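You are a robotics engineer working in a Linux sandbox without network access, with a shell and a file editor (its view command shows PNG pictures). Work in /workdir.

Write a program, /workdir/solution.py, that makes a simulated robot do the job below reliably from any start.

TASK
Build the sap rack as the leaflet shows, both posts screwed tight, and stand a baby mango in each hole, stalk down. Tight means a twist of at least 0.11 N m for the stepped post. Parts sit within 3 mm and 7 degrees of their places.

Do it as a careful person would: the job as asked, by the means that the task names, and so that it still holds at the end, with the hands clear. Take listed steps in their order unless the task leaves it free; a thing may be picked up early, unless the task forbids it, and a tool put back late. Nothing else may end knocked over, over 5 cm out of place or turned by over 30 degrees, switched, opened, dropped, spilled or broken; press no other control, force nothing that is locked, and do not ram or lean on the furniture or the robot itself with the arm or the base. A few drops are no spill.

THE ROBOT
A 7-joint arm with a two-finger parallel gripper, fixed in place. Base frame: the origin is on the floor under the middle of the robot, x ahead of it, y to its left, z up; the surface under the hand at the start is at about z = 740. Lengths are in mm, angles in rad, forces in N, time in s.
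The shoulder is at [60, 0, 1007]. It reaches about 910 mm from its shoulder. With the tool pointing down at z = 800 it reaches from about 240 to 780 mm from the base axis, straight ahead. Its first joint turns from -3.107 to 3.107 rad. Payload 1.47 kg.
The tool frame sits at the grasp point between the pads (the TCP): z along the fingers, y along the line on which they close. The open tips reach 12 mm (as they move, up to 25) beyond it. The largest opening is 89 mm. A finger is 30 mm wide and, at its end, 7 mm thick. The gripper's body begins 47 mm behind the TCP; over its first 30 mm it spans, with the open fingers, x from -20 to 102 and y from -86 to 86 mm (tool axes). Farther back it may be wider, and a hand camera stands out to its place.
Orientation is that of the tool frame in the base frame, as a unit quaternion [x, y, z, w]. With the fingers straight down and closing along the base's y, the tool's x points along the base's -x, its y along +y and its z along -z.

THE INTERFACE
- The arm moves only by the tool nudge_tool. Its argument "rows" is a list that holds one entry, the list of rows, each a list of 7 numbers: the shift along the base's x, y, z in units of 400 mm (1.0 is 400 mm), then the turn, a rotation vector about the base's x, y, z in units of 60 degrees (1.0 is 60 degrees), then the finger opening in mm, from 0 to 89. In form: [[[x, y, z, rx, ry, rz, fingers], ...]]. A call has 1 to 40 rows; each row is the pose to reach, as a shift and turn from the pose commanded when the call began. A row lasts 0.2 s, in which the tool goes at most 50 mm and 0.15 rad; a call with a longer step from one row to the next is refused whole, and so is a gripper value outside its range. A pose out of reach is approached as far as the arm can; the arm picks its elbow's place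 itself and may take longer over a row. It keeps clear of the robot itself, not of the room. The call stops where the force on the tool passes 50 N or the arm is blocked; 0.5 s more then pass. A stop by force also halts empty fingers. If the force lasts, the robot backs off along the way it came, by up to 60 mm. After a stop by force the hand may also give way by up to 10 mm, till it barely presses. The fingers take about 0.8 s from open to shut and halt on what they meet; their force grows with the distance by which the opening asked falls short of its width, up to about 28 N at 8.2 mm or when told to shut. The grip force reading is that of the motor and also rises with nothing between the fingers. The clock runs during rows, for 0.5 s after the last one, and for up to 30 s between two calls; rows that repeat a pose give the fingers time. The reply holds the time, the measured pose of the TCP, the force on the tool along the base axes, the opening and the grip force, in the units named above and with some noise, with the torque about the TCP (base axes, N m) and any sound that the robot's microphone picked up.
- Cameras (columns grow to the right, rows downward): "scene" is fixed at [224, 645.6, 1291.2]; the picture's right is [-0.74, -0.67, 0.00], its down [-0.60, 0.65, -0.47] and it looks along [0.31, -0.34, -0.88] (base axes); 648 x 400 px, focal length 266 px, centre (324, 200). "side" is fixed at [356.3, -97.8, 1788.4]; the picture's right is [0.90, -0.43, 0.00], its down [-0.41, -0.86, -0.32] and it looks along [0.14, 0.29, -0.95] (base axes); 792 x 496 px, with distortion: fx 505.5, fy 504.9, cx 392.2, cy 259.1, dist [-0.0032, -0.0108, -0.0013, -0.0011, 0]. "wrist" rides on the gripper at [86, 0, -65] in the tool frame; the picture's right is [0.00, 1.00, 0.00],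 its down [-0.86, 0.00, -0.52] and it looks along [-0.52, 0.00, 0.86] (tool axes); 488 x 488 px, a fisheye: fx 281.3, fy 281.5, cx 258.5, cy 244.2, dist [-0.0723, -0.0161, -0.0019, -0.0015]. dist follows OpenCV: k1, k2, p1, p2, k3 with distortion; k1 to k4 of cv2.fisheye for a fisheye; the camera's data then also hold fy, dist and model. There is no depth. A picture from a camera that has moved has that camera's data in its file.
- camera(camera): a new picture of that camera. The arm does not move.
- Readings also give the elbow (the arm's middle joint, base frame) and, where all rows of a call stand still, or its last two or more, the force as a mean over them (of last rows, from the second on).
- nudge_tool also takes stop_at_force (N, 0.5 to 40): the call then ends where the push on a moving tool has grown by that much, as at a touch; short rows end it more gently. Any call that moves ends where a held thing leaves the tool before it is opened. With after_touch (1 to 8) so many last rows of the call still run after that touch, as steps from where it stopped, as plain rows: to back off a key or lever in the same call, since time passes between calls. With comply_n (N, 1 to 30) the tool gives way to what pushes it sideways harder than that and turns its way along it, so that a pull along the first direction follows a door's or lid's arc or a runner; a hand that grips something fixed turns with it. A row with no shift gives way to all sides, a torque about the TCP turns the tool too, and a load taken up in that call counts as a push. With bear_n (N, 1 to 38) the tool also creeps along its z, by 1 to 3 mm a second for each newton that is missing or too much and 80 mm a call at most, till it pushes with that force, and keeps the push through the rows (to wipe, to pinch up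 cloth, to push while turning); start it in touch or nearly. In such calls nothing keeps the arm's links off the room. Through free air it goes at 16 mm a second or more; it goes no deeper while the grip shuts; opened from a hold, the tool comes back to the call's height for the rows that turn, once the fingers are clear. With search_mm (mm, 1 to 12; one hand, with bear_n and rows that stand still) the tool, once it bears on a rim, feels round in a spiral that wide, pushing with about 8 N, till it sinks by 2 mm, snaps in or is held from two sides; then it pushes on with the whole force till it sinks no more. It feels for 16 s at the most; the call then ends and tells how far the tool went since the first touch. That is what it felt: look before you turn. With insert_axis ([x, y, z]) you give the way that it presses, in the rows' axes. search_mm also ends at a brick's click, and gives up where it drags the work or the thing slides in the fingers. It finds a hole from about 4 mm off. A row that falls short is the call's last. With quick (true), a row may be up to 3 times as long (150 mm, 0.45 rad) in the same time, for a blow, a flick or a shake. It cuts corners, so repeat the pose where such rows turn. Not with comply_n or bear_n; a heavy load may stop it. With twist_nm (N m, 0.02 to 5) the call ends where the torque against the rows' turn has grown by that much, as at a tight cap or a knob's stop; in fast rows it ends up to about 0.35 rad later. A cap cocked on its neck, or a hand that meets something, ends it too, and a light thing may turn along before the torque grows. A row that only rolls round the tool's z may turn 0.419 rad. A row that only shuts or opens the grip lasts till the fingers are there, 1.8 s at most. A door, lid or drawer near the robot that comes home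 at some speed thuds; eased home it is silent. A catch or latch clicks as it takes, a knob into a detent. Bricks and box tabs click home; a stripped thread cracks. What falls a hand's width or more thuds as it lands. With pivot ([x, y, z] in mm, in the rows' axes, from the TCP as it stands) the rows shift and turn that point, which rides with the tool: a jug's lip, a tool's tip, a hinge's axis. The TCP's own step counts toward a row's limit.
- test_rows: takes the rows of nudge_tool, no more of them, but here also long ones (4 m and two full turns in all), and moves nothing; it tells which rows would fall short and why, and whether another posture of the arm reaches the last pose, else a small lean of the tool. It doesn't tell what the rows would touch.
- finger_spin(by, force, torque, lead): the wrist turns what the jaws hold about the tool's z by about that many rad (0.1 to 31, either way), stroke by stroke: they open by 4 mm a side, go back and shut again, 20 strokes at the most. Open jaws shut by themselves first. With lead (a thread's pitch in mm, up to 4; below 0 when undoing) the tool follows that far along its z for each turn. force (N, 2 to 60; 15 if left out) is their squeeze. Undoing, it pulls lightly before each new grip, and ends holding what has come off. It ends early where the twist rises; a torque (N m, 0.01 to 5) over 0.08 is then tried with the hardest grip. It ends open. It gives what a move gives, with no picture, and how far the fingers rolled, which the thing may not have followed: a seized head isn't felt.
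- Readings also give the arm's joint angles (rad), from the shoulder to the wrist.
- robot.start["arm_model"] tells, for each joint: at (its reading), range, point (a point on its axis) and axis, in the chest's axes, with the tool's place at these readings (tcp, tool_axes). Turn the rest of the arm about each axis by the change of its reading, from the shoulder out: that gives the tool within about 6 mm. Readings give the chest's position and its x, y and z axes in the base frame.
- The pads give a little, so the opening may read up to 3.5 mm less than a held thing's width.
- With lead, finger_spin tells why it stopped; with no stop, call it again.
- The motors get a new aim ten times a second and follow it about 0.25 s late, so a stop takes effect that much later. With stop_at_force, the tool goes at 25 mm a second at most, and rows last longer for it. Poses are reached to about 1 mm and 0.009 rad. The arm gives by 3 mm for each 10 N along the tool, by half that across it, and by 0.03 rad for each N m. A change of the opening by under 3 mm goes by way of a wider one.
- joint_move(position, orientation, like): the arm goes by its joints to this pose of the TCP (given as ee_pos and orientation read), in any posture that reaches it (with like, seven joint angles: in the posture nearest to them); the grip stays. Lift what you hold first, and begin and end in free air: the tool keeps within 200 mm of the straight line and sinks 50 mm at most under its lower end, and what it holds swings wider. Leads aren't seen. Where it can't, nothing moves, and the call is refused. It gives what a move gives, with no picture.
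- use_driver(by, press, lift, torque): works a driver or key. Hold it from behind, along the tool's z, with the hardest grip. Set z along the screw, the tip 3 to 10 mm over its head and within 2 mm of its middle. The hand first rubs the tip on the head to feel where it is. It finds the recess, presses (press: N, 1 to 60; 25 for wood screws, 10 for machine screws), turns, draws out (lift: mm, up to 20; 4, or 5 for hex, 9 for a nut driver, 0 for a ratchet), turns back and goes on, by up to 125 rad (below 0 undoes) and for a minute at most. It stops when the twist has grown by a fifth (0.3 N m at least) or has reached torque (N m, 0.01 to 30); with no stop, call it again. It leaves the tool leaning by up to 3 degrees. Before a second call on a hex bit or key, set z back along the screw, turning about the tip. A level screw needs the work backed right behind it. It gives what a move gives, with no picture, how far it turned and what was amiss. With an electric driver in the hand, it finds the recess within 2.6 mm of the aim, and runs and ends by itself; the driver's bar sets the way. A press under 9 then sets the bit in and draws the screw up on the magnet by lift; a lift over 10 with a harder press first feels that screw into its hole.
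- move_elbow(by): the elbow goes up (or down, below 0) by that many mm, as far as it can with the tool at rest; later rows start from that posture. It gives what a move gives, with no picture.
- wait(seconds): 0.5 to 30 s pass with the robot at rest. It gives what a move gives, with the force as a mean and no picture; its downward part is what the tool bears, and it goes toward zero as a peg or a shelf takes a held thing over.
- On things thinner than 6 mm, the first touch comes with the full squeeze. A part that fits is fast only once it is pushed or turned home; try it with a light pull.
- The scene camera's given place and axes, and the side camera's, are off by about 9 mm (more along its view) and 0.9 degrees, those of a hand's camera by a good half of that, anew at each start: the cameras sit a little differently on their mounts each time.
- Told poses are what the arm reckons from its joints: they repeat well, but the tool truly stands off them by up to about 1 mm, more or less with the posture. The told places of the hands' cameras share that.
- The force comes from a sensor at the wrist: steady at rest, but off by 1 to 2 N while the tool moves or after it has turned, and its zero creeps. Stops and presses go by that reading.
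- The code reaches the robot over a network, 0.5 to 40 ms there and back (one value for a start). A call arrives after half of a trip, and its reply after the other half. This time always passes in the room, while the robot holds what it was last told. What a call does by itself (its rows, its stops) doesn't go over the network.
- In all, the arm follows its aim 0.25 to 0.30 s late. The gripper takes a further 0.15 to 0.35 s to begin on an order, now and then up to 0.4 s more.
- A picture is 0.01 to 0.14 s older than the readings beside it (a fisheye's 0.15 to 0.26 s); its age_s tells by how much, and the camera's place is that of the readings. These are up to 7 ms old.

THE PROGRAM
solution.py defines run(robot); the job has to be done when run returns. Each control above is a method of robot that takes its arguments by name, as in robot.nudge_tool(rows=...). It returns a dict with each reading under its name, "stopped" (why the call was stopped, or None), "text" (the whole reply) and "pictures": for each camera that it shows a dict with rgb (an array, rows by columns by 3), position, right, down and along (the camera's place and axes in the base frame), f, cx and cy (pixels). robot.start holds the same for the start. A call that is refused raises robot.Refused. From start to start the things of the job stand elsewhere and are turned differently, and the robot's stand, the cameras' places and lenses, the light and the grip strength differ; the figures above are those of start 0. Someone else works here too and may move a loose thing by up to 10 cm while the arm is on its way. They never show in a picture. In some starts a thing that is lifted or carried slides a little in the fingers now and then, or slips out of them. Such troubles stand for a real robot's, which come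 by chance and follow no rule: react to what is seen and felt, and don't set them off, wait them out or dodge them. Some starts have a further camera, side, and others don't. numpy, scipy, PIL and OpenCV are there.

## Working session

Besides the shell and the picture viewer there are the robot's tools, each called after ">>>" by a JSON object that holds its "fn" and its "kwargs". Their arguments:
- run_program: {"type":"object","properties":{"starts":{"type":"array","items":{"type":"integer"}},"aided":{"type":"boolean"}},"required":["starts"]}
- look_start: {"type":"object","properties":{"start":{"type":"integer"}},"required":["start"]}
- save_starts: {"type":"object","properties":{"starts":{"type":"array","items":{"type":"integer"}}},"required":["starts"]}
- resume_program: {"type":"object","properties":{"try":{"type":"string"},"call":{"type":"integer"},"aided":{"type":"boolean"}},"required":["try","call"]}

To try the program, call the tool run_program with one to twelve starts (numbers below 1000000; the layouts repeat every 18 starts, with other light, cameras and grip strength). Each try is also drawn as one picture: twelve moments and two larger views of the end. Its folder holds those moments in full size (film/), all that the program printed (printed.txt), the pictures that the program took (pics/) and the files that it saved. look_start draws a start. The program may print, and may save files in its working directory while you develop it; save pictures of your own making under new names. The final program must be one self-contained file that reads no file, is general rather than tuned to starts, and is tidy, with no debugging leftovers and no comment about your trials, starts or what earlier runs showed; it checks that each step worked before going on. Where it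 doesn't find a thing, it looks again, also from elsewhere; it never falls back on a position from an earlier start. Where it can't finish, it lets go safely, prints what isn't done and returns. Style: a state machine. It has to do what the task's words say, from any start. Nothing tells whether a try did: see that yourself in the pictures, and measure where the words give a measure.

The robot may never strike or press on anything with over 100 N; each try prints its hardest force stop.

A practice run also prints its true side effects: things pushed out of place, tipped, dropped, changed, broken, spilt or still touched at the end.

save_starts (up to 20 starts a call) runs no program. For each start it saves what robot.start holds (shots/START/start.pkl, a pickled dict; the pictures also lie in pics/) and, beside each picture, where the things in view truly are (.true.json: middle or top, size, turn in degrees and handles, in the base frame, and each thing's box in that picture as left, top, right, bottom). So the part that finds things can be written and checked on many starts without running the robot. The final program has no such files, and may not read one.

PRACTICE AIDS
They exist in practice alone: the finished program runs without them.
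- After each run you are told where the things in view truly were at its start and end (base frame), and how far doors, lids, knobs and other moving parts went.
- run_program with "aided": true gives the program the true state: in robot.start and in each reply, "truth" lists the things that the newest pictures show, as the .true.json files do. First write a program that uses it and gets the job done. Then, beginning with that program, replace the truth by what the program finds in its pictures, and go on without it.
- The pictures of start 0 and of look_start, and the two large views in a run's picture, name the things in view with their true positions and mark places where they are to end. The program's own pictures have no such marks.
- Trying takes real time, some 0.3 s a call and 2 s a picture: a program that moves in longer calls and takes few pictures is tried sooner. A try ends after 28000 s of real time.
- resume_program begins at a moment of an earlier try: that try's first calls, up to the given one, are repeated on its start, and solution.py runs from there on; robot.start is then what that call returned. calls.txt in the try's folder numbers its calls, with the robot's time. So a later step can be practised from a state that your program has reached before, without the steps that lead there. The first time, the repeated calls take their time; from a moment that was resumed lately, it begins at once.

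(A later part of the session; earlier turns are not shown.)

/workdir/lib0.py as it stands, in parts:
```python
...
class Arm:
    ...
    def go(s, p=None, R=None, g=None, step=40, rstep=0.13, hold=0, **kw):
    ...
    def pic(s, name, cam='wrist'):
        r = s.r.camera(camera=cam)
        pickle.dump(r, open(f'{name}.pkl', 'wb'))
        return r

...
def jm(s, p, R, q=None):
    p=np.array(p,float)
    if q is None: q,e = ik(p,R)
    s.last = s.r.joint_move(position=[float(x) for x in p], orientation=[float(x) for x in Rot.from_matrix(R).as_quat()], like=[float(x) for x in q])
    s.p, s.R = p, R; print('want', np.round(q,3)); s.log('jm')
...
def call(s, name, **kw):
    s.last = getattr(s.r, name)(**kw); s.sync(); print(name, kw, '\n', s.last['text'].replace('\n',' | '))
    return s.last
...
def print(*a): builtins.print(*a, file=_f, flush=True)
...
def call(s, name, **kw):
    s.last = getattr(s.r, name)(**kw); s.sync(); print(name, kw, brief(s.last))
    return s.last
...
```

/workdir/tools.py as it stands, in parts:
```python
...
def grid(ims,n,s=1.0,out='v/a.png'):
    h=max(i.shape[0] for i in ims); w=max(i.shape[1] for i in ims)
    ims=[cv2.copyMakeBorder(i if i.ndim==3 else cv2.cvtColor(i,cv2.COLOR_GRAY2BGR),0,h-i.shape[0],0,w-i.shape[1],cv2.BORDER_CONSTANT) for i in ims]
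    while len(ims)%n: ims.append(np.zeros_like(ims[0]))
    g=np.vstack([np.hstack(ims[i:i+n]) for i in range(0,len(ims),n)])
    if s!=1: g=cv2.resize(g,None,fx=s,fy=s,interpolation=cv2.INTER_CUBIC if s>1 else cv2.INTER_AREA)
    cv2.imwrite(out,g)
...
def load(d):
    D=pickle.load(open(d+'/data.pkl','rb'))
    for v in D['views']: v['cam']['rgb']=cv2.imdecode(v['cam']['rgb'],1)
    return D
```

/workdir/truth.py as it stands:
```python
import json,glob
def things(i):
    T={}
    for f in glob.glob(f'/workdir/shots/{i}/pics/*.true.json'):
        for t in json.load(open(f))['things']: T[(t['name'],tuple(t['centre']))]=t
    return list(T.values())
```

View /workdir/start0/pics/000_scene.png

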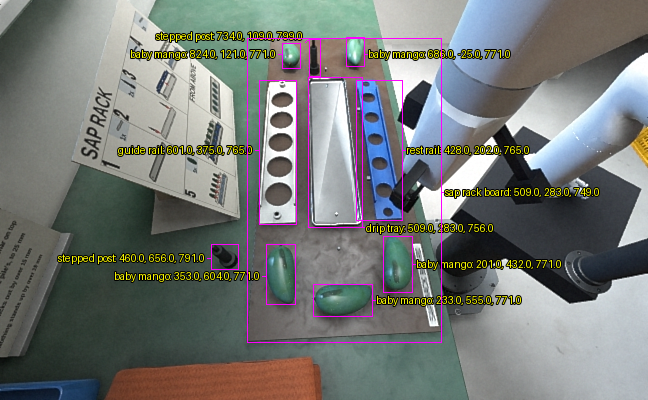

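```bash
cd /workdir && cat > t2.py <<'E'
from dev import *
D=load('runs/010_start22')
ims=[np.ascontiguousarray(v['cam']['rgb'][:,:,::-1]) for v in D['views'] if v['tag'] in ('sweep','start_wrist')]
grid(ims,3)
for t in D['truth']: print(t)
print(D['views'][3]['cam'].keys(), D['views'][3]['read'])
E
python3 t2.py
```

```text
{'name': 'rest rail', 'centre': [291.0, -165.0, 760.0], 'size': [448.0, 56.0, 18.0], 'yaw': 91.0, 'tilt': 15, 'foot_top_z': [743.0, 777.0]}
{'name': 'guide rail', 'centre': [590.0, -160.0, 765.0], 'size': [448.0, 78.0, 18.0], 'yaw': -90.0, 'tilt': 0, 'foot_top_z': [756.0, 774.0]}
{'name': 'baby mango', 'centre': [577.0, 178.0, 771.0], 'size': [110.0, 54.0, 49.0], 'yaw': -82.0, 'tilt': 6, 'foot_top_z': [741.0, 801.0]}
{'name': 'baby mango', 'centre': [457.0, 227.0, 771.0], 'size': [110.0, 54.0, 49.0], 'yaw': 5.0, 'tilt': 6, 'foot_top_z': [741.0, 801.0]}
{'name': 'baby mango', 'centre': [348.0, 163.0, 771.0], 'size': [110.0, 54.0, 49.0], 'yaw': 82.0, 'tilt': 6, 'foot_top_z': [741.0, 801.0]}
{'name': 'baby mango', 'centre': [568.0, -498.0, 771.0], 'size': [110.0, 54.0, 49.0], 'yaw': 95.0, 'tilt': 6, 'foot_top_z': [741.0, 801.0]}
{'name': 'baby mango', 'centre': [367.0, -503.0, 771.0], 'size': [110.0, 54.0, 49.0], 'yaw': -102.0, 'tilt': 6, 'foot_top_z': [741.0, 801.0]}
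{'name': 'stepped post', 'centre': [732.0, 189.0, 753.0], 'size': [32.0, 32.0, 102.0], 'yaw': 115.0, 'tilt': 95, 'foot_top_z': [729.0, 776.0]}
{'name': 'stepped post', 'centre': [343.0, -598.0, 799.0], 'size': [32.0, 32.0, 102.0], 'yaw': -157.0, 'tilt': 0, 'foot_top_z': [748.0, 850.0]}
{'name': 'drip tray', 'centre': [460.0, -160.0, 756.0], 'size': [470.0, 110.0, 16.0], 'yaw': -90.0, 'tilt': 0, 'foot_top_z': [748.0, 764.0]}
{'name': 'sap rack board', 'centre': [460.0, -160.0, 749.0], 'size': [900.0, 360.0, 19.0], 'yaw': -90.0, 'tilt': 0, 'foot_top_z': [740.0, 759.0]}
{'name': 'sap rack leaflet', 'centre': [777.0, -160.0, 873.0], 'size': [420.0, 193.0, 265.0], 'yaw': -95.0, 'tilt': 0, 'foot_top_z': [740.0, 1005.0]}
{'name': 'folded orange t-shirt', 'centre': [694.0, 457.0, 769.0], 'size': [286.0, 372.0, 20.0], 'yaw': -89.0, 'tilt': 0, 'foot_top_z': [760.0, 779.0]}
{'name': 'folded orange t-shirt', 'centre': [688.0, 463.0, 750.0], 'size': [286.0, 372.0, 20.0], 'yaw': -91.0, 'tilt': 0, 'foot_top_z': [740.0, 760.0]}
dict_keys(['position', 'right', 'down', 'along', 'f', 'cx', 'cy', 'fy', 'dist', 'model', 'age_s', 'rgb']) {'stopped': None, 'time': 5.5, 'ee_pos': [60.2, 400.3, 1079.9], 'orientation': [0.685, 0.685, 0.176, -0.177], 'contact_force': [-0.2, 0.5, 0.5], 'mean force': [-0.31, 0.47, 0.52], 'wrist_torque': [-0.1, 0.07, -0.04], 'finger_gap': 88.7, 'gripper_force': 0.1, 'joint angles': [1.517, -0.653, 0.044, 2.48, 0.045, 0.81, -0.037], 'elbow': [50.1, -136.1, 1271.9], "joints allow a turn about the tool's z of": [3.665, -3.84], 'chest position': [0.1, -0.0, 1007.2], 'chest axes': [[1.0, 0.0, 0.0], [0.0, 1.0, 0.0], [0.0, 0.0, 1.0]]}
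```

View /workdir/v/a.png

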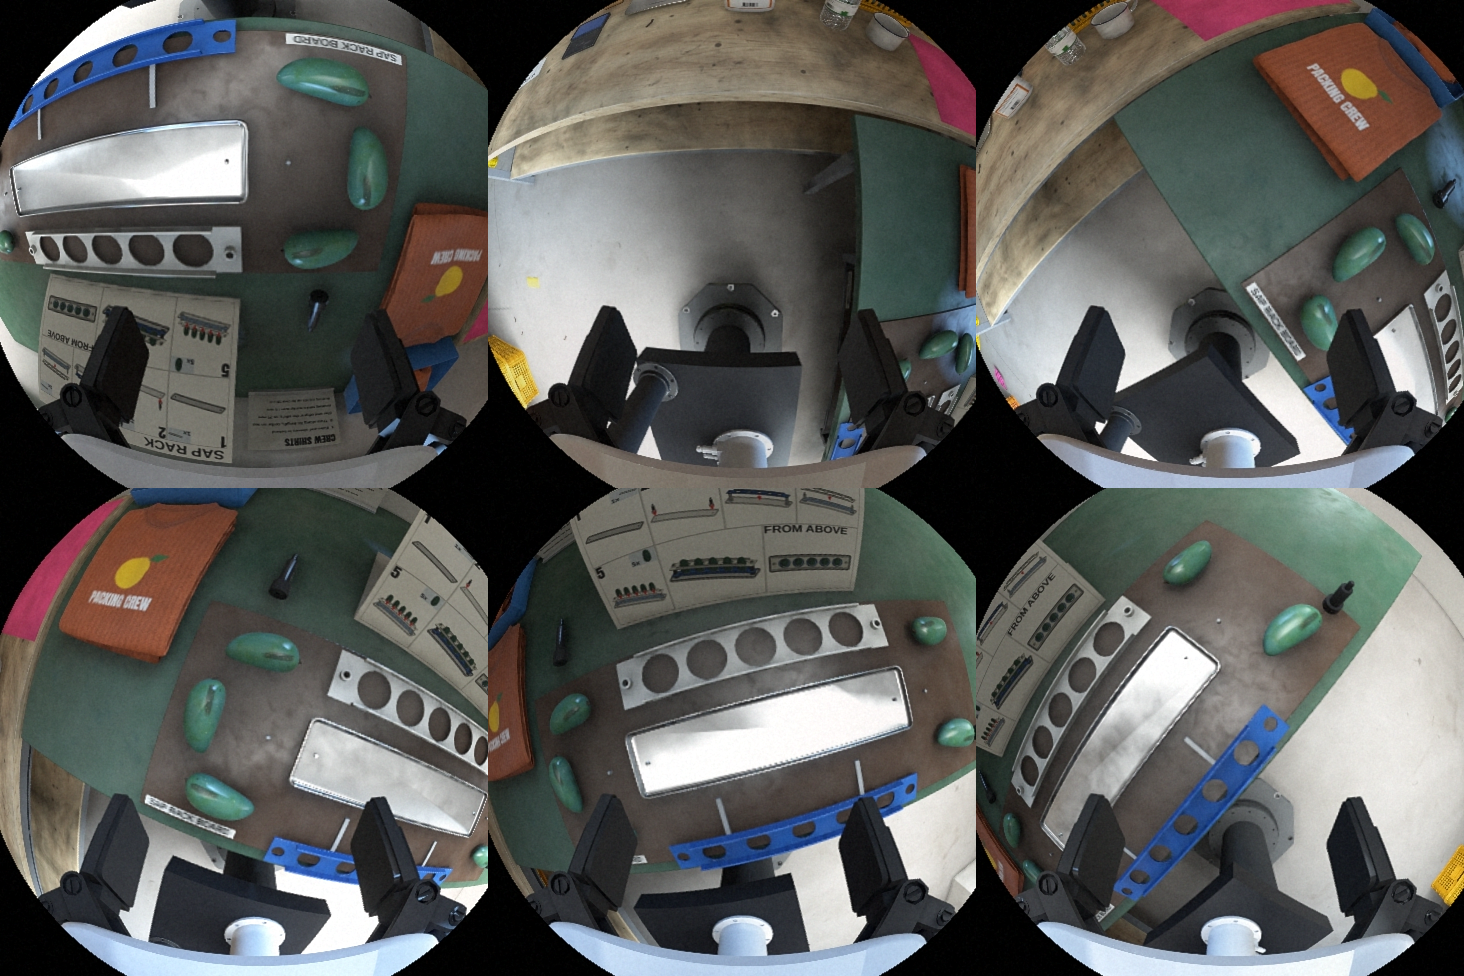

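```bash
cd /workdir && cat > t3.py <<'E'
from truth import things
import numpy as np, pickle
for i in range(18):
    T=things(i); tr=[t for t in T if t['name']=='drip tray'][0]
    c=np.array(tr['centre']); y=np.radians(tr['yaw']); u=np.array([np.cos(y),np.sin(y),0]); v=np.array([-u[1],u[0],0])
    S=pickle.load(open(f'shots/{i}/start.pkl','rb'))
    print(i,'tray',c[:2],tr['yaw'],'ee',S['ee_pos'],list(S['pictures']), 'chest',S['chest position'])
    for n in ('stepped post','rest rail','guide rail','baby mango','sap rack leaflet'):
        print('   ',n[:5],' '.join(f"({(t['centre']-c)@u:.0f},{(t['centre']-c)@v:.0f} y{(t['yaw']-tr['yaw']+180)%360-180:.0f} t{t['tilt']} r{np.hypot(t['centre'][0]-60,t['centre'][1]):.0f})" for t in T if t['name']==n))
E
python3 t3.py
```

```text
0 tray [509. 283.] -45.0 ee [251.8, 395.5, 987.6] ['scene', 'wrist', 'side'] chest [0.1, 0.1, 1007.1]
    stepp (-298,229 y121 t0 r768) (282,36 y0 t0 r683)
    rest  (-0,-115 y0 t0 r420)
    guide (0,130 y0 t0 r658)
    baby  (-337,117 y8 t6 r671) (-387,-3 y95 t6 r581) (-323,-112 y172 t6 r454) (337,108 y-175 t6 r774) (343,-93 y-12 t6 r626)
    sap r 
1 tray [509. 212.] -45.0 ee [314.9, 334.9, 1005.9] ['scene', 'wrist', 'side'] chest [0.1, 0.2, 1006.8]
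    stepp (-88,-176 y-109 t0 r302) (264,-170 y-132 t0 r525)
    rest  (-0,-115 y0 t0 r391)
    guide (0,130 y0 t0 r621)
    baby  (-338,117 y8 t6 r609) (-387,-3 y95 t6 r514) (-323,-112 y172 t6 r388) (337,108 y-175 t6 r766) (343,-93 y-12 t6 r633)
    sap r 
2 tray [544. 248.] -45.0 ee [461.3, -40.6, 986.1] ['scene', 'wrist', 'side'] chest [-0.1, -0.1, 1007.3]
    stepp (-417,-117 y104 t0 r472) (442,-46 y-176 t0 r770)
    rest  (1,-115 y0 t0 r436)
    guide (0,130 y0 t0 r669)
    baby  (-337,117 y8 t6 r657) (-386,-3 y95 t6 r560) (-322,-112 y172 t6 r434) (339,108 y-175 t6 r805) (344,-92 y-12 t6 r665)
    sap r 
3 tray [ 460. -210.] -90.0 ee [461.3, 36.2, 996.6] ['scene', 'wrist', 'side'] chest [0.0, -0.1, 1007.0]
    stepp (-309,5 y-20 t0 r417) (289,69 y-176 t0 r685)
    rest  (-0,-115 y0 t0 r354)
    guide (0,130 y0 t0 r570)
    baby  (-338,117 y8 t6 r533) (-387,-3 y95 t6 r435) (-323,-112 y172 t6 r309) (292,221 y176 t6 r799) (343,-93 y-12 t6 r633)
    sap r (-41,319 y4 t0 r739)
4 tray [ 460. -160.] -90.0 ee [249.4, -267.2, 1092.1] ['scene', 'wrist', 'side'] chest [0.0, -0.0, 1006.8]
    stepp (-350,272 y-155 t95 r698) (438,-117 y-67 t0 r662)
    rest  (5,-169 y-179 t15 r284)
    guide (0,130 y0 t0 r554)
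    baby  (-338,117 y8 t6 r547) (-387,-3 y95 t6 r457) (-323,-113 y172 t6 r330) (338,108 y-175 t6 r711) (343,-92 y-12 t6 r590)
    sap r 
5 tray [460.  90.] -90.0 ee [464.7, 263.3, 1010.0] ['scene', 'wrist', 'side'] chest [-0.1, 0.1, 1007.2]
    stepp (-308,-18 y157 t0 r552) (307,273 y74 t0 r707)
    rest  (-0,-115 y0 t0 r299)
    guide (0,130 y0 t0 r538)
    baby  (-379,206 y56 t16 r766) (-387,-3 y95 t6 r621) (-323,-112 y172 t6 r504) (338,108 y-175 t6 r565) (343,-92 y-12 t6 r399)
    sap r (50,311 y5 t0 r712)
6 tray [509. 354.] -45.0 ee [363.7, 286.3, 1079.0] ['scene', 'wrist', 'side'] chest [0.0, -0.2, 1007.1]
    stepp (-423,-113 y-118 t0 r577) (285,-166 y0 t0 r534)
    rest  (1,-115 y0 t0 r458)
    guide (0,130 y0 t0 r701)
    baby  (-365,212 y32 t16 r835) (-387,-4 y95 t6 r649) (-322,-113 y172 t6 r521) (314,212 y99 t14 r868) (343,-93 y-12 t6 r628)
    sap r 
7 tray [509. 283.] -45.0 ee [369.0, 131.7, 1072.4] ['scene', 'wrist', 'side'] chest [0.0, -0.0, 1007.1]
    stepp (-286,-39 y90 t0 r508) (340,-21 y70 t0 r676)
    rest  (-0,-115 y0 t0 r420)
    guide (0,130 y0 t0 r658)
    baby  (-337,117 y8 t6 r671) (-387,-3 y95 t6 r581) (-323,-112 y172 t6 r454) (337,108 y-175 t6 r774) (343,-93 y-12 t6 r626)
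    sap r 
8 tray [ 460. -160.] -90.0 ee [448.6, 97.9, 1041.5] ['scene', 'wrist', 'side'] chest [0.1, -0.0, 1007.2]
    stepp (-538,-56 y-96 t96 r511) (436,80 y-141 t0 r765)
    rest  (18,-104 y2 t0 r345)
    guide (0,130 y0 t0 r554)
    baby  (-362,214 y50 t16 r646) (-387,-3 y95 t6 r457) (-323,-112 y172 t6 r331) (338,108 y-175 t6 r711) (343,-93 y-12 t6 r589)
    sap r 
9 tray [332. 389.] -45.0 ee [447.4, 67.4, 1010.1] ['scene', 'wrist', 'side'] chest [0.0, -0.0, 1007.0]
    stepp (-430,132 y117 t0 r788) (359,40 y-43 t0 r577)
    rest  (4,-153 y-175 t15 r324)
    guide (0,130 y0 t0 r603)
    baby  (-337,117 y8 t6 r719) (-387,-2 y95 t6 r661) (-323,-112 y172 t6 r539) (337,108 y-175 t6 r629) (344,-92 y-12 t6 r457)
    sap r 
10 tray [368. 354.] -45.0 ee [101.4, 406.5, 1086.6] ['scene', 'wrist', 'side'] chest [0.1, 0.1, 1007.0]
    stepp (-272,115 y-97 t0 r657) (397,47 y178 t0 r631)
    rest  (9,-146 y-178 t0 r323)
    guide (0,130 y0 t0 r599)
    baby  (-379,257 y10 t6 r834) (-387,-4 y95 t6 r626) (-322,-113 y172 t6 r502) (331,211 y-141 t6 r742) (343,-93 y-12 t6 r487)
    sap r Traceback (most recent call last):
  File "/workdir/t3.py", line 4, in <module>
    T=things(i); tr=[t for t in T if t['name']=='drip tray'][0]
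                    ~~~~~~~~~~~~~~~~~~~~~~~~~~~~~~~~~~~~~~~~^^^
IndexError: list index out of range
```

```bash
cd /workdir && cat > t3.py <<'E'
from truth import things
import numpy as np, pickle
for i in range(11,18):
    T=things(i); tr=[t for t in T if t['name'] in('drip tray','sap rack board')][0]
    c=np.array(tr['centre']); y=np.radians(tr['yaw']); u=np.array([np.cos(y),np.sin(y),0]); v=np.array([-u[1],u[0],0])
    S=pickle.load(open(f'shots/{i}/start.pkl','rb'))
    print(i,'tray',c[:2],tr['yaw'],'ee',S['ee_pos'],list(S['pictures']))
    for n in ('stepped post','rest rail','guide rail','baby mango','sap rack leaflet'):
        print('   ',n[:5],' '.join(f"({(t['centre']-c)@u:.0f},{(t['centre']-c)@v:.0f} y{(t['yaw']-tr['yaw']+180)%360-180:.0f} t{t['tilt']} r{np.hypot(t['centre'][0]-60,t['centre'][1]):.0f})" for t in T if t['name']==n))
print(S['pictures']['scene']['position'], S['arm_model'])
import collections
print(collections.Counter(t['name'] for i in range(18) for t in things(i)))
E
python3 t3.py
cat > t2.py <<'E'
from dev import *
ims=[np.ascontiguousarray(pickle.load(open(f'shots/{i}/start.pkl','rb'))['pictures']['scene']['rgb'][:,:,::-1]) for i in range(18)]
print([i.shape for i in ims])
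grid([cv2.resize(i,(480,300),interpolation=cv2.INTER_AREA) for i in ims],4)
E
python3 t2.py
```

```text
[(400, 648, 3), (400, 648, 3), (400, 648, 3), (400, 648, 3), (400, 648, 3), (400, 648, 3), (400, 648, 3), (400, 648, 3), (400, 648, 3), (400, 648, 3), (400, 648, 3), (400, 648, 3), (400, 648, 3), (400, 648, 3), (400, 648, 3), (400, 648, 3), (400, 648, 3), (400, 648, 3)]Traceback (most recent call last):
  File "/workdir/t3.py", line 4, in <module>
    T=things(i); tr=[t for t in T if t['name'] in('drip tray','sap rack board')][0]
                    ~~~~~~~~~~~~~~~~~~~~~~~~~~~~~~~~~~~~~~~~~~~~~~~~~~~~~~~~~~~~^^^
IndexError: list index out of range
```

View /workdir/v/a.png

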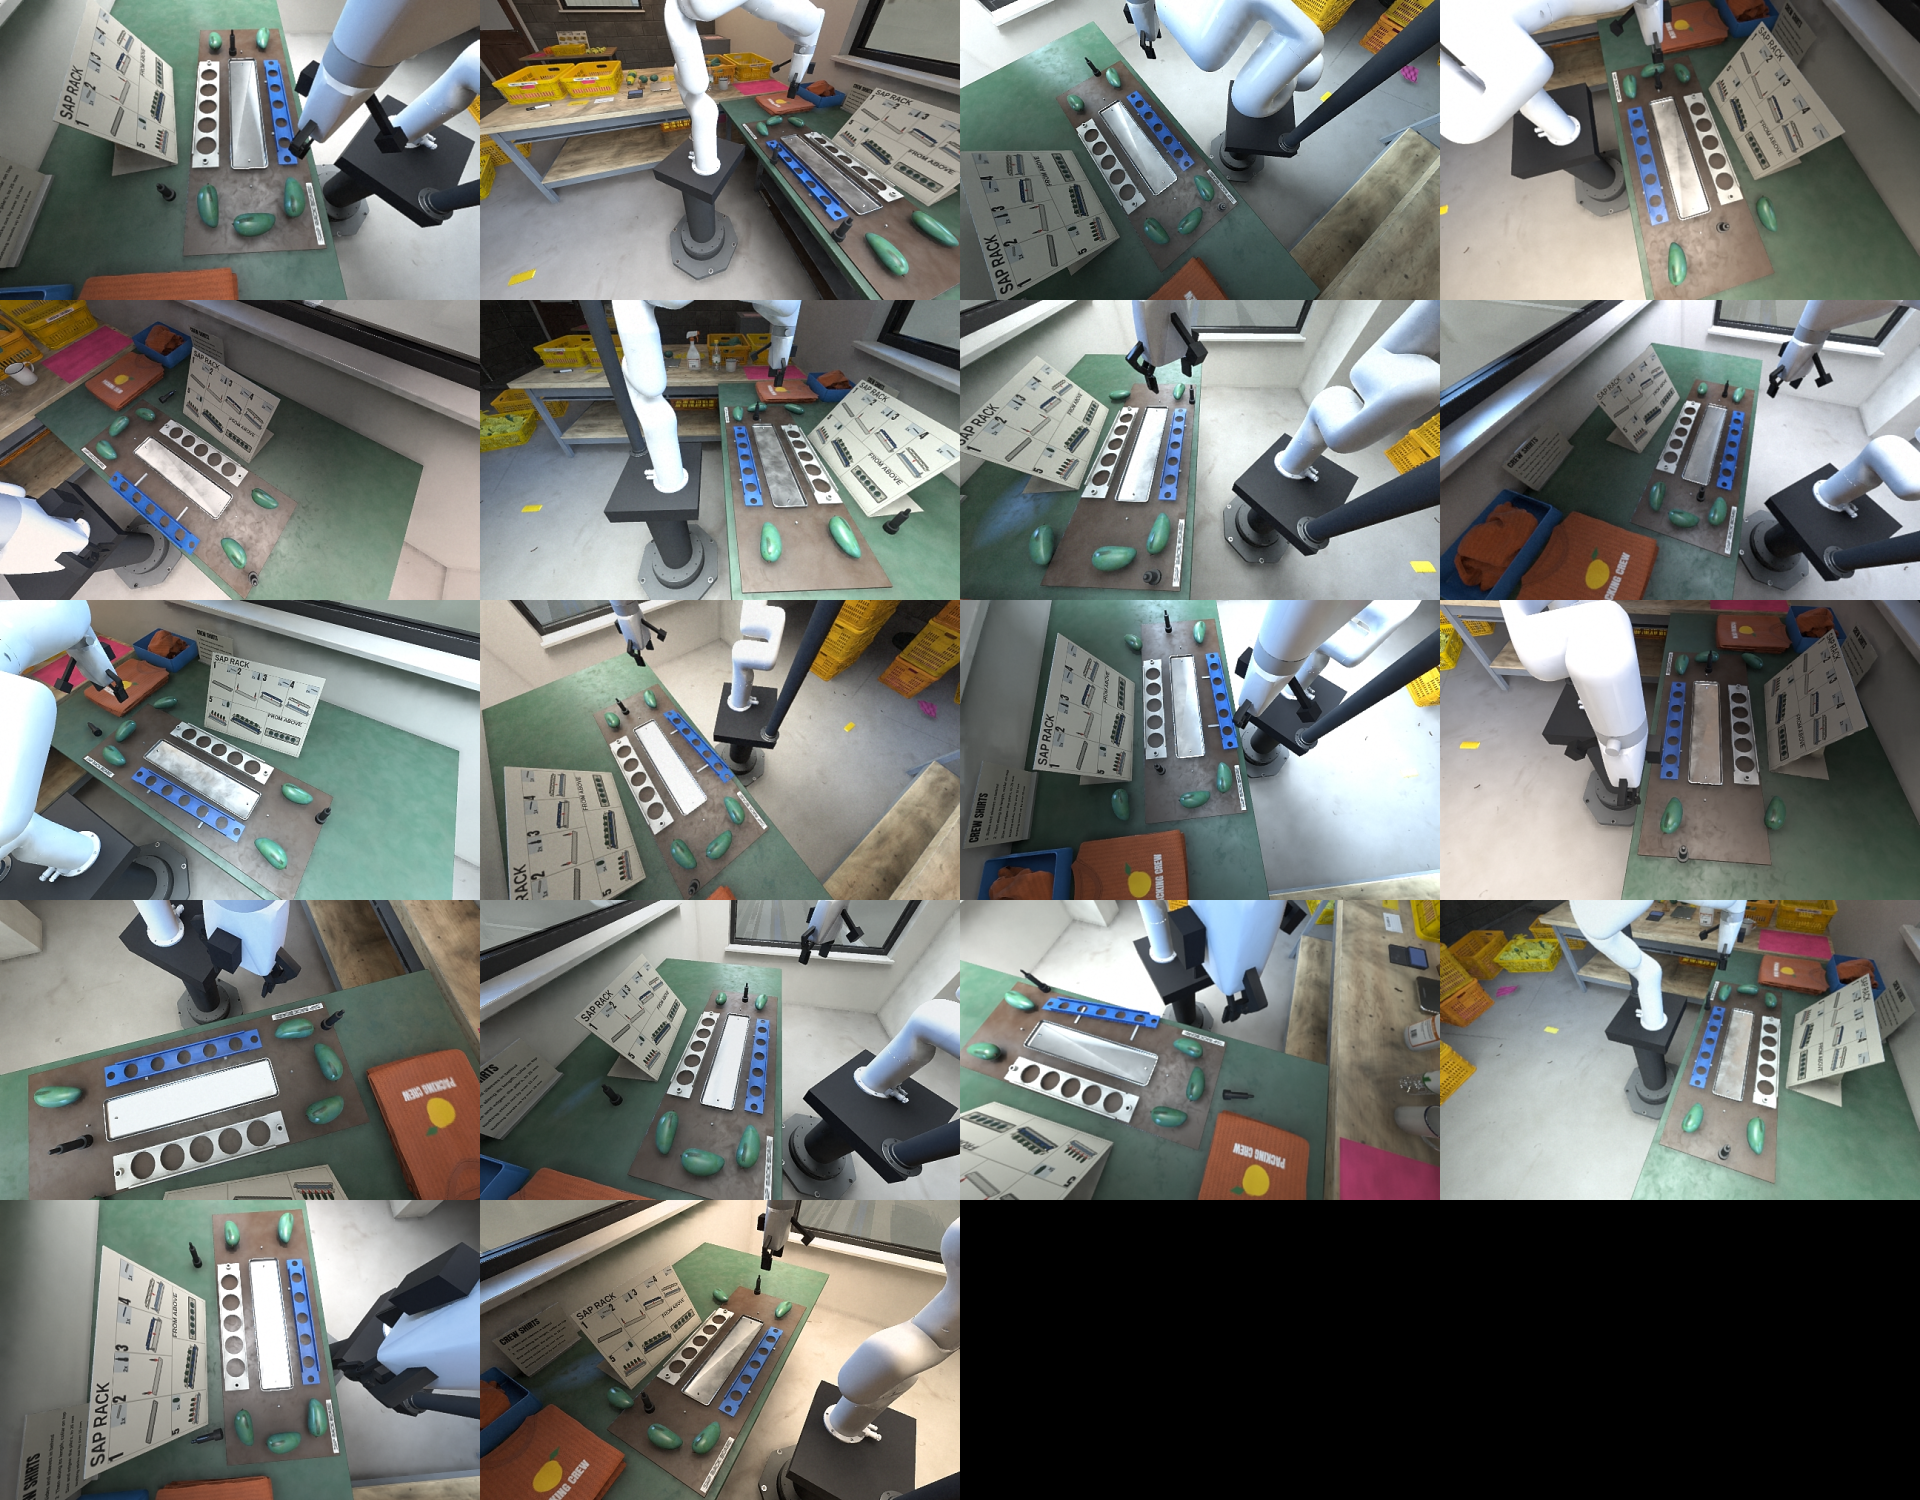

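```bash
cd /workdir && cat > t3.py <<'E'
from truth import things
import numpy as np, pickle
for i in range(11,18):
    T=things(i); tr=[t for t in T if t['name'] in('guide rail',)][0]
    c=np.array(tr['centre']); y=np.radians(tr['yaw']); u=np.array([np.cos(y),np.sin(y),0]); v=np.array([-u[1],u[0],0]); c=c-130*v
    S=pickle.load(open(f'shots/{i}/start.pkl','rb'))
    print(i,'tray',c[:2],tr['yaw'],'ee',S['ee_pos'],list(S['pictures']))
    for n in ('stepped post','rest rail','baby mango','sap rack leaflet'):
        print('   ',n[:5],' '.join(f"({(t['centre']-c)@u:.0f},{(t['centre']-c)@v:.0f} y{(t['yaw']-tr['yaw']+180)%360-180:.0f} t{t['tilt']} r{np.hypot(t['centre'][0]-60,t['centre'][1]):.0f})" for t in T if t['name']==n))
print(S['pictures']['scene']['position'], S['arm_model'])
import collections
print(collections.Counter(t['name'] for i in range(18) for t in things(i)))
E
python3 t3.py
```

```text
11 tray [460. -60.] -90.0 ee [300.2, -418.5, 1019.5] ['scene', 'wrist', 'side']
    stepp (-321,9 y-62 t0 r485) (446,-57 y139 t0 r611)
    rest  (-0,-115 y0 t0 r291)
    baby  (-388,206 y48 t16 r689) (-387,-3 y95 t6 r514) (-323,-112 y172 t6 r390) (312,207 y-23 t6 r712) (343,-92 y-12 t6 r507)
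    sap r 
12 tray [474.07611845 389.07611845] -45.0 ee [218.6, 400.9, 989.8] ['scene', 'wrist', 'side']
    stepp (-428,-105 y164 t0 r618) (295,37 y-117 t0 r681)
    rest  (-1,-115 y0 t0 r453)
    baby  (-338,116 y8 t6 r755) (-387,-3 y95 t6 r675) (-323,-113 y172 t6 r548) (282,221 y-96 t6 r844) (343,-93 y-12 t6 r597)
    sap r 
13 tray [438.07611845 354.07611845] -45.0 ee [416.1, 50.9, 1056.4] ['scene', 'wrist', 'side']
    stepp (-276,323 y-68 t0 r880) (374,-12 y-169 t0 r639)
    rest  (1,-115 y0 t0 r403)
    baby  (-337,117 y8 t6 r711) (-386,-3 y95 t6 r633) (-322,-113 y172 t6 r507) (339,108 y-175 t6 r720) (344,-92 y-12 t6 r558)
    sap r 
14 tray [474.07611845 318.07611845] -45.0 ee [117.2, 509.8, 1077.5] ['scene', 'wrist', 'side']
    stepp (-530,-9 y-121 t96 r688) (308,-179 y85 t0 r506)
    rest  (42,-151 y-173 t10 r383)
    baby  (-338,117 y8 t6 r690) (-387,-3 y95 t6 r606) (-323,-113 y172 t6 r479) (337,108 y-175 t6 r746) (343,-93 y-12 t6 r591)
    sap r 
15 tray [460. -60.] -90.0 ee [331.4, 144.5, 1013.8] ['scene', 'wrist', 'side']
    stepp (-211,-174 y95 t0 r272) (419,22 y40 t0 r638)
    rest  (-0,-115 y0 t0 r291)
    baby  (-338,117 y8 t6 r587) (-387,-3 y95 t6 r514) (-323,-112 y172 t6 r390) (338,108 y-175 t6 r645) (343,-92 y-12 t6 r507)
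    sap r 
16 tray [438.07611845 283.07611845] -45.0 ee [286.8, 341.5, 1078.4] ['scene', 'wrist', 'side']
    stepp (-362,239 y172 t96 r765) (245,245 y145 t0 r777)
    rest  (-0,-115 y0 t0 r359)
    baby  (-337,117 y8 t6 r644) (-387,-2 y95 t6 r564) (-323,-113 y172 t6 r438) (338,109 y-175 t6 r704) (344,-92 y-12 t6 r557)
    sap r 
17 tray [510. -60.] -90.0 ee [444.6, -213.5, 1085.6] ['scene', 'wrist', 'side']
    stepp (-331,107 y37 t0 r619) (434,71 y-54 t0 r718)
    rest  (-0,-115 y0 t0 r340)
    baby  (-358,208 y84 t4 r722) (-387,-3 y95 t6 r554) (-323,-112 y172 t6 r428) (298,209 y61 t16 r750) (343,-93 y-12 t6 r538)
    sap r 
[ 224.5  492.5 1453.1] {'at': [-0.66131, -0.13334, 0.14259, 1.84534, 0.01955, 1.42733, 2.62026], 'range': [[-3.05433, 3.05433], [-2.02458, 2.05949], [-3.05433, 3.05433], [-0.05236, 3.15905], [-3.05433, 3.05433], [-1.65806, 3.10669], [-3.05433, 3.05433]], 'point': [[60.0, 0.0, 0.0], [60.0, 0.0, 0.0], [29.3, 23.9, 290.4], [74.5, -1.8, 297.3], [378.5, -175.3, 325.3], [378.5, -175.3, 325.3], [444.5, -213.2, 228.4]], 'axis': [[0.0, 0.0, 1.0], [0.6141, 0.7892, 0.0], [-0.1049, 0.0816, 0.9911], [0.4968, 0.8677, -0.0189], [0.8577, -0.4941, -0.1421], [0.4993, 0.8665, 0.0004], [0.001, -0.0001, -1.0]], 'slides': [False, False, False, False, False, False, False], 'tcp': [444.6, -213.2, 78.6], 'tool_axes': [[-1.0, 0.0014, -0.001], [0.0014, 1.0, -0.0001], [0.001, -0.0001, -1.0]]}
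Counter({'baby mango': 90, 'stepped post': 36, 'rest rail': 18, 'guide rail': 18, 'drip tray': 16, 'sap rack board': 16, 'sap rack leaflet': 2})
```

```bash
cd /workdir && for f in exp4.py exp5.py exp6.py exp7.py; do echo "## $f"; cat $f; done; cat runs/007_start5/log.txt | cut -c1-200 | head -50
```

```text
## exp4.py
def frame(z, x):
    z = np.array(z, float); x = np.array(x, float); return np.column_stack([x, np.cross(z, x), z])
def run(robot):
    a = Arm(robot); a.g = 0
    a.go(g=80, hold=3)
    a.go(a.p+[0,0,110], hold=2); show(a.pic('r9'), 'rest')
    R = down(np.pi/2)
    a.go([590, 90, 900], R, g=89, hold=2); a.pic('g0')
    a.go([590, 90, 800], hold=2); a.pic('g1')
    a.go([590, 90, 773], hold=2); a.pic('g2')
    a.go(g=0, hold=4); show(a.pic('g3'), 'guide')
    a.go([590, 90, 890], step=20, hold=3); show(a.pic('g4'), 'guide')
    a.go([460, 90, 890], step=20, hold=3); show(a.pic('g5'), 'guide')
    a.go([460, 90, 875], step=20, hold=3); show(a.pic('g6'), 'guide')
    a.go([460, 90, 820], step=4, stop_at_force=3); show(a.pic('g7'), 'guide')
    a.call('wait', seconds=0.5)
    a.go(g=89, hold=3)
    a.go(a.p+[0,0,80], hold=2); show(a.pic('g9'), 'guide')
    # mango at 568,-248: stalk toward yaw 95?
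    c = np.array([568,-248,772.]); yaw = np.radians(95)
    s = np.array([np.cos(yaw), np.sin(yaw), 0]); up = np.array([0,0,1.])
    a.jm([540,-248,900], down(np.pi)); show(a.pic('m0'), 'mango')
    al = np.radians(45)
    R = frame(np.sin(al)*s-np.cos(al)*up, np.cos(al)*s+np.sin(al)*up)
    g = c - 28*s
    a.jm(g-110*R[:,2]+[0,0,40], R); a.pic('m1')
    a.go(g-50*R[:,2], hold=2); a.pic('m2')
    a.go(g, hold=2); a.pic('m3')
    a.go(g=0, hold=4); show(a.pic('m4'), 'mango')
    a.go(g+[0,0,200], step=25, hold=3); show(a.pic('m5'), 'mango')
    h = np.array([1.,0,0])
    for h in ([-1.,0,0],):
        h = np.array(h)
        R2 = frame(-np.sin(al)*up-np.cos(al)*h, -np.cos(al)*up+np.sin(al)*h)
    print(ik(np.array([460,90-74,960.]), R2))
    a.jm([460,90-74,980], R2); show(a.pic('m6'), 'mango')
## exp5.py
def frame(z, x):
    z = np.array(z, float); x = np.array(x, float); return np.column_stack([x, np.cross(z, x), z])
def one(r, near):
    t = min((t for t in r['truth'] if 'mango' in t['name']), key=lambda t: np.linalg.norm(np.array(t['centre'])-near))
    print('    ', t['centre'], t['yaw'], t['tilt'], t['foot_top_z'])
def run(robot):
    a = Arm(robot); a.g = 89
    up = np.array([0,0,1.]); al = np.radians(45)
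    for i,(c, yaw, hole, off) in enumerate([([368,-253,771.], -102, 90-148, 28), ([458,477,771.], 5, 90-74, 33)]):
        c = np.array(c); yaw = np.radians(yaw)
        s = np.array([np.cos(yaw), np.sin(yaw), 0.1]); s /= np.linalg.norm(s); n = up - s*s[2]; n /= np.linalg.norm(n)
        a.go(a.p*[1,1,0]+[0,0,1020])
        R = frame(np.sin(al)*s-np.cos(al)*n, np.cos(al)*s+np.sin(al)*n)
        g = c - off*s
        a.jm(g+[0,0,230], R); a.pic(f'm{i}1')
        a.go(g+[0,0,60], hold=2, g=80); a.pic(f'm{i}2')
        a.go(g+[0,0,3], hold=2); a.pic(f'm{i}3')
        a.go(g=0, hold=4); one(a.pic(f'm{i}4'), a.p)
        a.go(g+[0,0,230], step=25, hold=3); one(a.pic(f'm{i}5'), a.p)
        h = np.array([-1.,0,0])
        R2 = frame(-np.sin(al)*up-np.cos(al)*h, -np.cos(al)*up+np.sin(al)*h)
        a.jm([460,hole,1000], R2); one(a.pic(f'm{i}6'), a.p)
        a.go([460,hole,950], hold=2); one(a.pic(f'm{i}7'), a.p); a.pic(f's{i}7', 'scene')
        a.go([460,hole,840], step=4, stop_at_force=3); one(a.pic(f'm{i}8'), a.p); a.pic(f's{i}8', 'scene')
        a.call('wait', seconds=0.5)
        a.go(g=a.last['finger_gap']+14, hold=4); one(a.pic(f'm{i}9'), a.p)
        a.go(a.p-60*a.R[:,2], step=15, hold=2); one(a.pic(f'm{i}a'), a.p)
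## exp6.py
def run(robot):
    a = Arm(robot)
    ms = [([577,278], -82, 50), ([457,327], 5, 48.5), ([348,263], 82, 47), ([368,-403], -102, 45.5), ([568,-398], 95, 0)]
    for i,(c, yaw, g) in enumerate(ms):
        az = np.arctan2(c[1], c[0]-60); y = np.radians(yaw)
        if np.cos(y-az) > 0: y += np.pi
        R = down(y)
        a.jm([*c, 960], R); a.pic(f'a{i}')
        a.go([*c, 860], g=75, hold=2); a.pic(f'b{i}')
        a.go([*c, 778], hold=2); a.pic(f'c{i}')
        a.go(g=g, hold=5); print('   force', a.last['gripper_force']); a.pic(f'd{i}')
        a.go([*c, 830], hold=5);  print('   force', a.last['gripper_force']); a.pic(f'e{i}')
        a.go([*c, 778.5], step=5, hold=2)
        a.go(g=75, hold=4)
        a.go([*c, 960])
    sc = robot.start['pictures']['scene']
    p = np.array([400,-420,1200.])
    print(sc['position'], sc['along'])
    for k,(R) in enumerate([down(np.pi/2), down(np.pi), down(-np.pi/2+0.3)]):
        a.jm([380,-400,1150], R)
        for g in (89, 50, 20):
            a.go(g=g, hold=4); a.pic(f'G{k}_{g}', 'scene'); a.pic(f'W{k}_{g}')
## exp7.py
def frame(z, x):
    z = np.array(z, float); x = np.array(x, float); return np.column_stack([x, np.cross(z, x), z])
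def run(robot):
    a = Arm(robot)
    ms = [([317,710], -37, 38), ([198,661], 50, 41), ([166,538], 127, 43), ([651,81], -57, 35)]
    for i,(c, yaw, g) in enumerate(ms[1:]):
        az = np.arctan2(c[1], c[0]-60); y = np.radians(yaw)
        if np.cos(y-az) > 0: y += np.pi
        if i == 1: y = np.radians(127)
        R = down(y)
        a.jm([*c, 900], R); a.pic(f'a{i}')
        a.go([*c, 860], g=75, hold=2); a.pic(f'b{i}')
        a.go([*c, 778], hold=2); a.pic(f'c{i}')
        a.go(g=g, hold=5); print('   force', a.last['gripper_force']); a.pic(f'd{i}')
        a.go([*c, 830], hold=5);  print('   force', a.last['gripper_force']); a.pic(f'e{i}')
        a.go([*c, 778.5], step=5, hold=2)
        a.go(g=75, hold=4)
        a.go([*c, 930])
    a.jm([400,300,1000], down(np.pi))
    z = np.array([340,498,0.]); z /= np.linalg.norm(z); up = np.array([0,0,1.])
    p = np.array([397.7,498.6,1060])+70*z
    for k,x in enumerate([-up, np.cross(z,up), up]):
        a.jm(p, frame(z,x))
        for g in (89, 50, 20):
            a.go(g=g, hold=4); a.pic(f'G{k}_{g}', 'scene'); a.pic(f'W{k}_{g}')
        a.pic(f'S{k}', 'side')
go 257.5 [540.2, -247.9, 1020.3] [1.0, -0.001, 0.002, 0.0] F [-0.1, 0.0, -0.1] T [0.05, 0.0, -0.05] g 88.8  
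want [-0.164 -0.323  0.     2.464 -0.951  1.253  2.055]
jm 261.1 [373.8, -225.8, 998.4] [-0.569, 0.703, -0.268, -0.333] F [0.2, -0.3, -0.4] T [-0.09, 0.04, 0.01] g 88.8  
go 263.1 [373.5, -225.6, 828.4] [-0.568, 0.703, -0.268, -0.333] F [0.43, -0.38, -0.62] T [-0.02, 0.01, 0.02] g 80.0  
go 264.5 [374.8, -227.8, 775.0] [-0.572, 0.712, -0.265, -0.309] F [-4.65, -3.25, 15.07] T [1.42, -0.89, 0.24] g 80.0  
go 266.9 [374.0, -228.2, 775.7] [-0.57, 0.712, -0.266, -0.312] F [-4.17, -4.07, 14.45] T [1.21, -0.7, 0.12] g 43.2  
     [368.0, -255.0, 771.0] -102.0 6 [741.0, 802.0]
go 270.1 [373.5, -225.8, 998.1] [-0.569, 0.702, -0.269, -0.333] F [0.01, -0.04, -1.5] T [-0.05, 0.01, 0.02] g 41.6  
     [367.0, -253.0, 994.0] -102.0 9 [961.0, 1028.0]
want [-1.090e-01 -6.730e-01  2.000e-03  2.878e+00  4.670e-01  1.720e-01
  2.606e+00]
jm 273.0 [460.0, -57.9, 999.4] [-0.001, 0.924, 0.0, 0.384] F [0.0, 0.4, -1.4] T [-0.07, -0.03, -0.01] g 41.6  
     [466.0, -58.0, 972.0] -176.0 87 [916.0, 1028.0]
go 274.4 [459.5, -58.2, 949.6] [-0.002, 0.924, -0.001, 0.384] F [0.26, 0.19, -1.48] T [-0.09, 0.01, -0.02] g 41.6  
     [466.0, -58.0, 922.0] -175.0 87 [866.0, 978.0]
go 280.3 [459.5, -58.2, 853.9] [-0.001, 0.924, -0.001, 0.383] F [-0.6, -0.3, -1.2] T [0.01, 0.06, 0.03] g 41.6 stopped in row 26: the force on the tool changed by as much  
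     [466.0, -58.0, 826.0] -176.0 87 [770.0, 883.0]
wait {'seconds': 0.5} time: 281.4 | ee_pos: [459.5, -58.2, 853.9] | orientation: [-0.002, 0.924, -0.001, 0.383] | contact_force: [-0.8, -0.4, -1.3] | mean force: [-0.73, -0.34, -1.43] | wrist_torque: 
go 283.4 [460.8, -59.5, 853.9] [0.0, 0.924, -0.003, 0.384] F [0.06, -2.54, -0.88] T [-0.07, -0.02, -0.05] g 55.6  
     [465.0, -61.0, 817.0] -147.0 82 [757.0, 877.0]
go 285.9 [417.1, -57.6, 895.8] [-0.002, 0.924, -0.001, 0.383] F [-0.25, -0.15, 0.08] T [0.02, 0.02, 0.02] g 56.0  
     [465.0, -61.0, 817.0] -147.0 82 [757.0, 877.0]
go 287.3 [417.1, -57.9, 1019.8] [-0.002, 0.924, -0.001, 0.384] F [0.0, -0.2, 0.1] T [0.01, 0.01, 0.03] g 56.0  
want [ 1.109  0.164 -0.     1.983 -1.131  0.818  1.771]
jm 291.5 [424.9, 474.1, 997.8] [0.902, 0.042, 0.428, -0.019] F [-0.3, -0.5, 0.0] T [0.06, 0.06, -0.07] g 56.0  
go 293.5 [425.0, 474.0, 827.6] [0.902, 0.038, 0.429, -0.018] F [0.02, -0.18, -0.32] T [0.05, 0.07, -0.08] g 80.0  
go 294.9 [425.3, 474.2, 770.7] [0.903, 0.038, 0.429, -0.018] F [0.13, -0.14, -0.21] T [0.06, 0.09, -0.08] g 80.0  
go 297.0 [424.8, 476.3, 774.9] [0.901, 0.039, 0.433, -0.018] F [-0.42, -0.41, 2.26] T [0.1, 0.08, -0.06] g 42.0 stopped in row 3: the held thing left the tool; the commande 
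     [459.0, 479.0, 771.0] 4.0 6 [741.0, 802.0]
go 300.0 [426.0, 473.6, 996.6] [0.902, 0.038, 0.429, -0.019] F [-0.19, -0.57, -1.55] T [0.06, 0.11, -0.06] g 38.7  
     [461.0, 476.0, 992.0] 4.0 6 [962.0, 1023.0]
want [ 0.031 -0.697 -0.008  2.913 -0.15   0.142 -2.979]
jm 306.3 [460.1, 16.0, 999.1] [0.0, 0.923, 0.001, 0.384] F [0.2, -0.4, -1.8] T [-0.05, 0.04, 0.14] g 38.7  
     [468.0, 16.0, 964.0] 53.0 90 [909.0, 1020.0]
go 307.7 [459.4, 15.7, 949.7] [0.001, 0.924, 0.0, 0.382] F [0.11, -0.54, -1.71] T [-0.04, 0.05, 0.17] g 38.7  
     [467.0, 16.0, 915.0] 70.0 90 [859.0, 970.0]
go 314.4 [459.7, 16.3, 867.5] [0.001, 0.924, 0.0, 0.382] F [-0.2, 0.2, -1.6] T [-0.02, -0.02, -0.02] g 38.7 stopped in row 23: the force on the tool changed by as much  
     [467.0, 17.0, 833.0] 115.0 90 [777.0, 888.0]
wait {'seconds': 0.5} time: 315.5 | ee_pos: [459.7, 16.1, 867.2] | orientation: [0.002, 0.924, 0.0, 0.382] | contact_force: [-0.6, 0.5, -1.4] | mean force: [-0.52, 0.33, -1.46] | wrist_torque: [0.0, 0
go 317.4 [460.0, 15.9, 867.4] [0.002, 0.924, 0.0, 0.382] F [-0.09, 0.22, -0.53] T [-0.01, -0.01, -0.02] g 53.2  
     [463.0, 13.0, 816.0] -167.0 86 [760.0, 873.0]
go 319.2 [418.0, 15.7, 909.4] [0.002, 0.924, 0.0, 0.382] F [-0.25, 0.07, 0.22] T [0.0, -0.04, -0.03] g 53.2  
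     [463.0, 13.0, 816.0] -167.0 86 [760.0, 873.0]
```

```bash
cd /workdir && cat > exp9.py <<'E'
def frame(z, x):
    z = np.array(z, float); x = np.array(x, float); return np.column_stack([x, np.cross(z, x), z])
def one(a, name=None):
    r = a.pic(name) if name else a.r.camera(camera='wrist')
    t = min((t for t in r['truth'] if 'mango' in t['name']), key=lambda t: np.linalg.norm(np.array(t['centre'])-a.p))
    print('    M', t['centre'], t['yaw'], t['tilt'], 'grip', a.last['gripper_force'], a.g)
def gentle(a, g, F):
    while True:
        a.go(g=g); print('   ', g, a.last['gripper_force'])
        if a.last['gripper_force'] > 1.5 or g < 20: break
        g -= 3.05
    a.go(g=g-(F-a.last['gripper_force'])/2.8, hold=2); print('   ', a.g, a.last['gripper_force'])
def run(robot):
    a = Arm(robot); a.g = 89
    up = np.array([0,0,1.]); al = np.radians(45)
    for i,(c, yaw, hole, off, F) in enumerate([([368,-253,771.], -102, 90-152, 20, 9), ([458,477,771.], 5, 90-76, 30, 9), ([348,413,771.], 82, 90, 8, 9)]):
        c = np.array(c); yaw = np.radians(yaw)
        s = np.array([np.cos(yaw), np.sin(yaw), 0.1]); s /= np.linalg.norm(s); n = up - s*s[2]; n /= np.linalg.norm(n)
        a.go(a.p*[1,1,0]+[0,0,1020])
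        al = np.radians(40)
        R = frame(np.sin(al)*s-np.cos(al)*n, np.cos(al)*s+np.sin(al)*n)
        g = c - off*s - 10*R[:,2] + 3*R[:,0]
        try: a.jm(g+[0,0,230], R)
        except robot.Refused as e: print(e); continue
        a.go(g+[0,0,60], hold=2, g=75); a.pic(f'm{i}2')
        a.go(g, hold=2, step=20); a.pic(f'm{i}3')
        gentle(a, 55, F); one(a, f'm{i}4')
        a.go(g+[0,0,50], step=15, hold=3); one(a)
        a.go(g+[0,0,230], step=25, hold=3); one(a, f'm{i}5')
        h = np.array([-1.,0,0])
        R2 = frame(-np.sin(al)*up-np.cos(al)*h, -np.cos(al)*up+np.sin(al)*h)
        o = np.array([460,hole,0.]) - 10*R2[:,2] + 3*R2[:,0]
        a.jm(o+[0,0,1000], R2); one(a, f'm{i}6')
        a.go(o+[0,0,930], hold=2); one(a, f'm{i}7')
        a.go(o+[0,0,816+off-5], step=4, stop_at_force=2); one(a, f'm{i}8')
        a.call('wait', seconds=0.5)
        a.go(a.p+[0,0,1.5], hold=1)
        a.go(g=a.last['finger_gap']+8, hold=4); one(a, f'm{i}9')
        a.go(a.p-60*a.R[:,2], step=15, hold=2); one(a, f'm{i}a')
E
cat lib0.py exp9.py > solution.py
```

```text
(no output)
```

>>> {"fn": "resume_program", "kwargs": {"try": "006_start5", "call": 87, "aided": true}}

```text
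start 5: the program ran to its end; ended at 361 s after 81 calls; force stops 0; side effects: none; picture: runs/011_start5/film.png
truly, at the start (base frame, mm): rest rail middle [345.0, 90.0, 765.0], turned -90.0 degrees; guide rail middle [590.0, 90.0, 765.0], turned -90.0 degrees; baby mango middle [666.0, 469.0, 765.0], turned -34.0 degrees; baby mango middle [457.0, 477.0, 771.0], turned 5.0 degrees; baby mango middle [348.0, 413.0, 771.0], turned 82.0 degrees; baby mango middle [568.0, -248.0, 771.0], turned 95.0 degrees; baby mango middle [368.0, -253.0, 771.0], turned -102.0 degrees; stepped post middle [442.0, 398.0, 799.0], turned 67.0 degrees; stepped post middle [733.0, -217.0, 791.0], turned -16.0 degrees; drip tray middle [460.0, 90.0, 756.0], turned -90.0 degrees; sap rack board middle [460.0, 90.0, 749.0], turned -90.0 degrees; sap rack leaflet middle [771.0, 40.0, 873.0], turned -85.0 degrees
truly, at the end (base frame, mm): rest rail middle [450.0, 88.0, 783.0], turned -92.0 degrees; guide rail middle [452.0, 88.0, 841.0], turned -92.0 degrees; baby mango middle [666.0, 469.0, 765.0], turned -35.0 degrees; baby mango middle [404.0, 485.0, 772.0], turned -14.0 degrees; baby mango middle [453.0, 89.0, 821.0], turned -133.0 degrees; baby mango middle [568.0, -248.0, 771.0], turned 95.0 degrees; baby mango middle [449.0, -68.0, 826.0], turned 151.0 degrees; stepped post middle [459.0, 296.0, 803.0], turned 68.0 degrees; stepped post middle [444.0, -120.0, 803.0], turned -15.0 degrees; drip tray middle [451.0, 88.0, 756.0], turned -92.0 degrees; sap rack board middle [460.0, 90.0, 749.0], turned -90.0 degrees; sap rack leaflet middle [797.0, 29.0, 873.0], turned -84.0 degrees
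```

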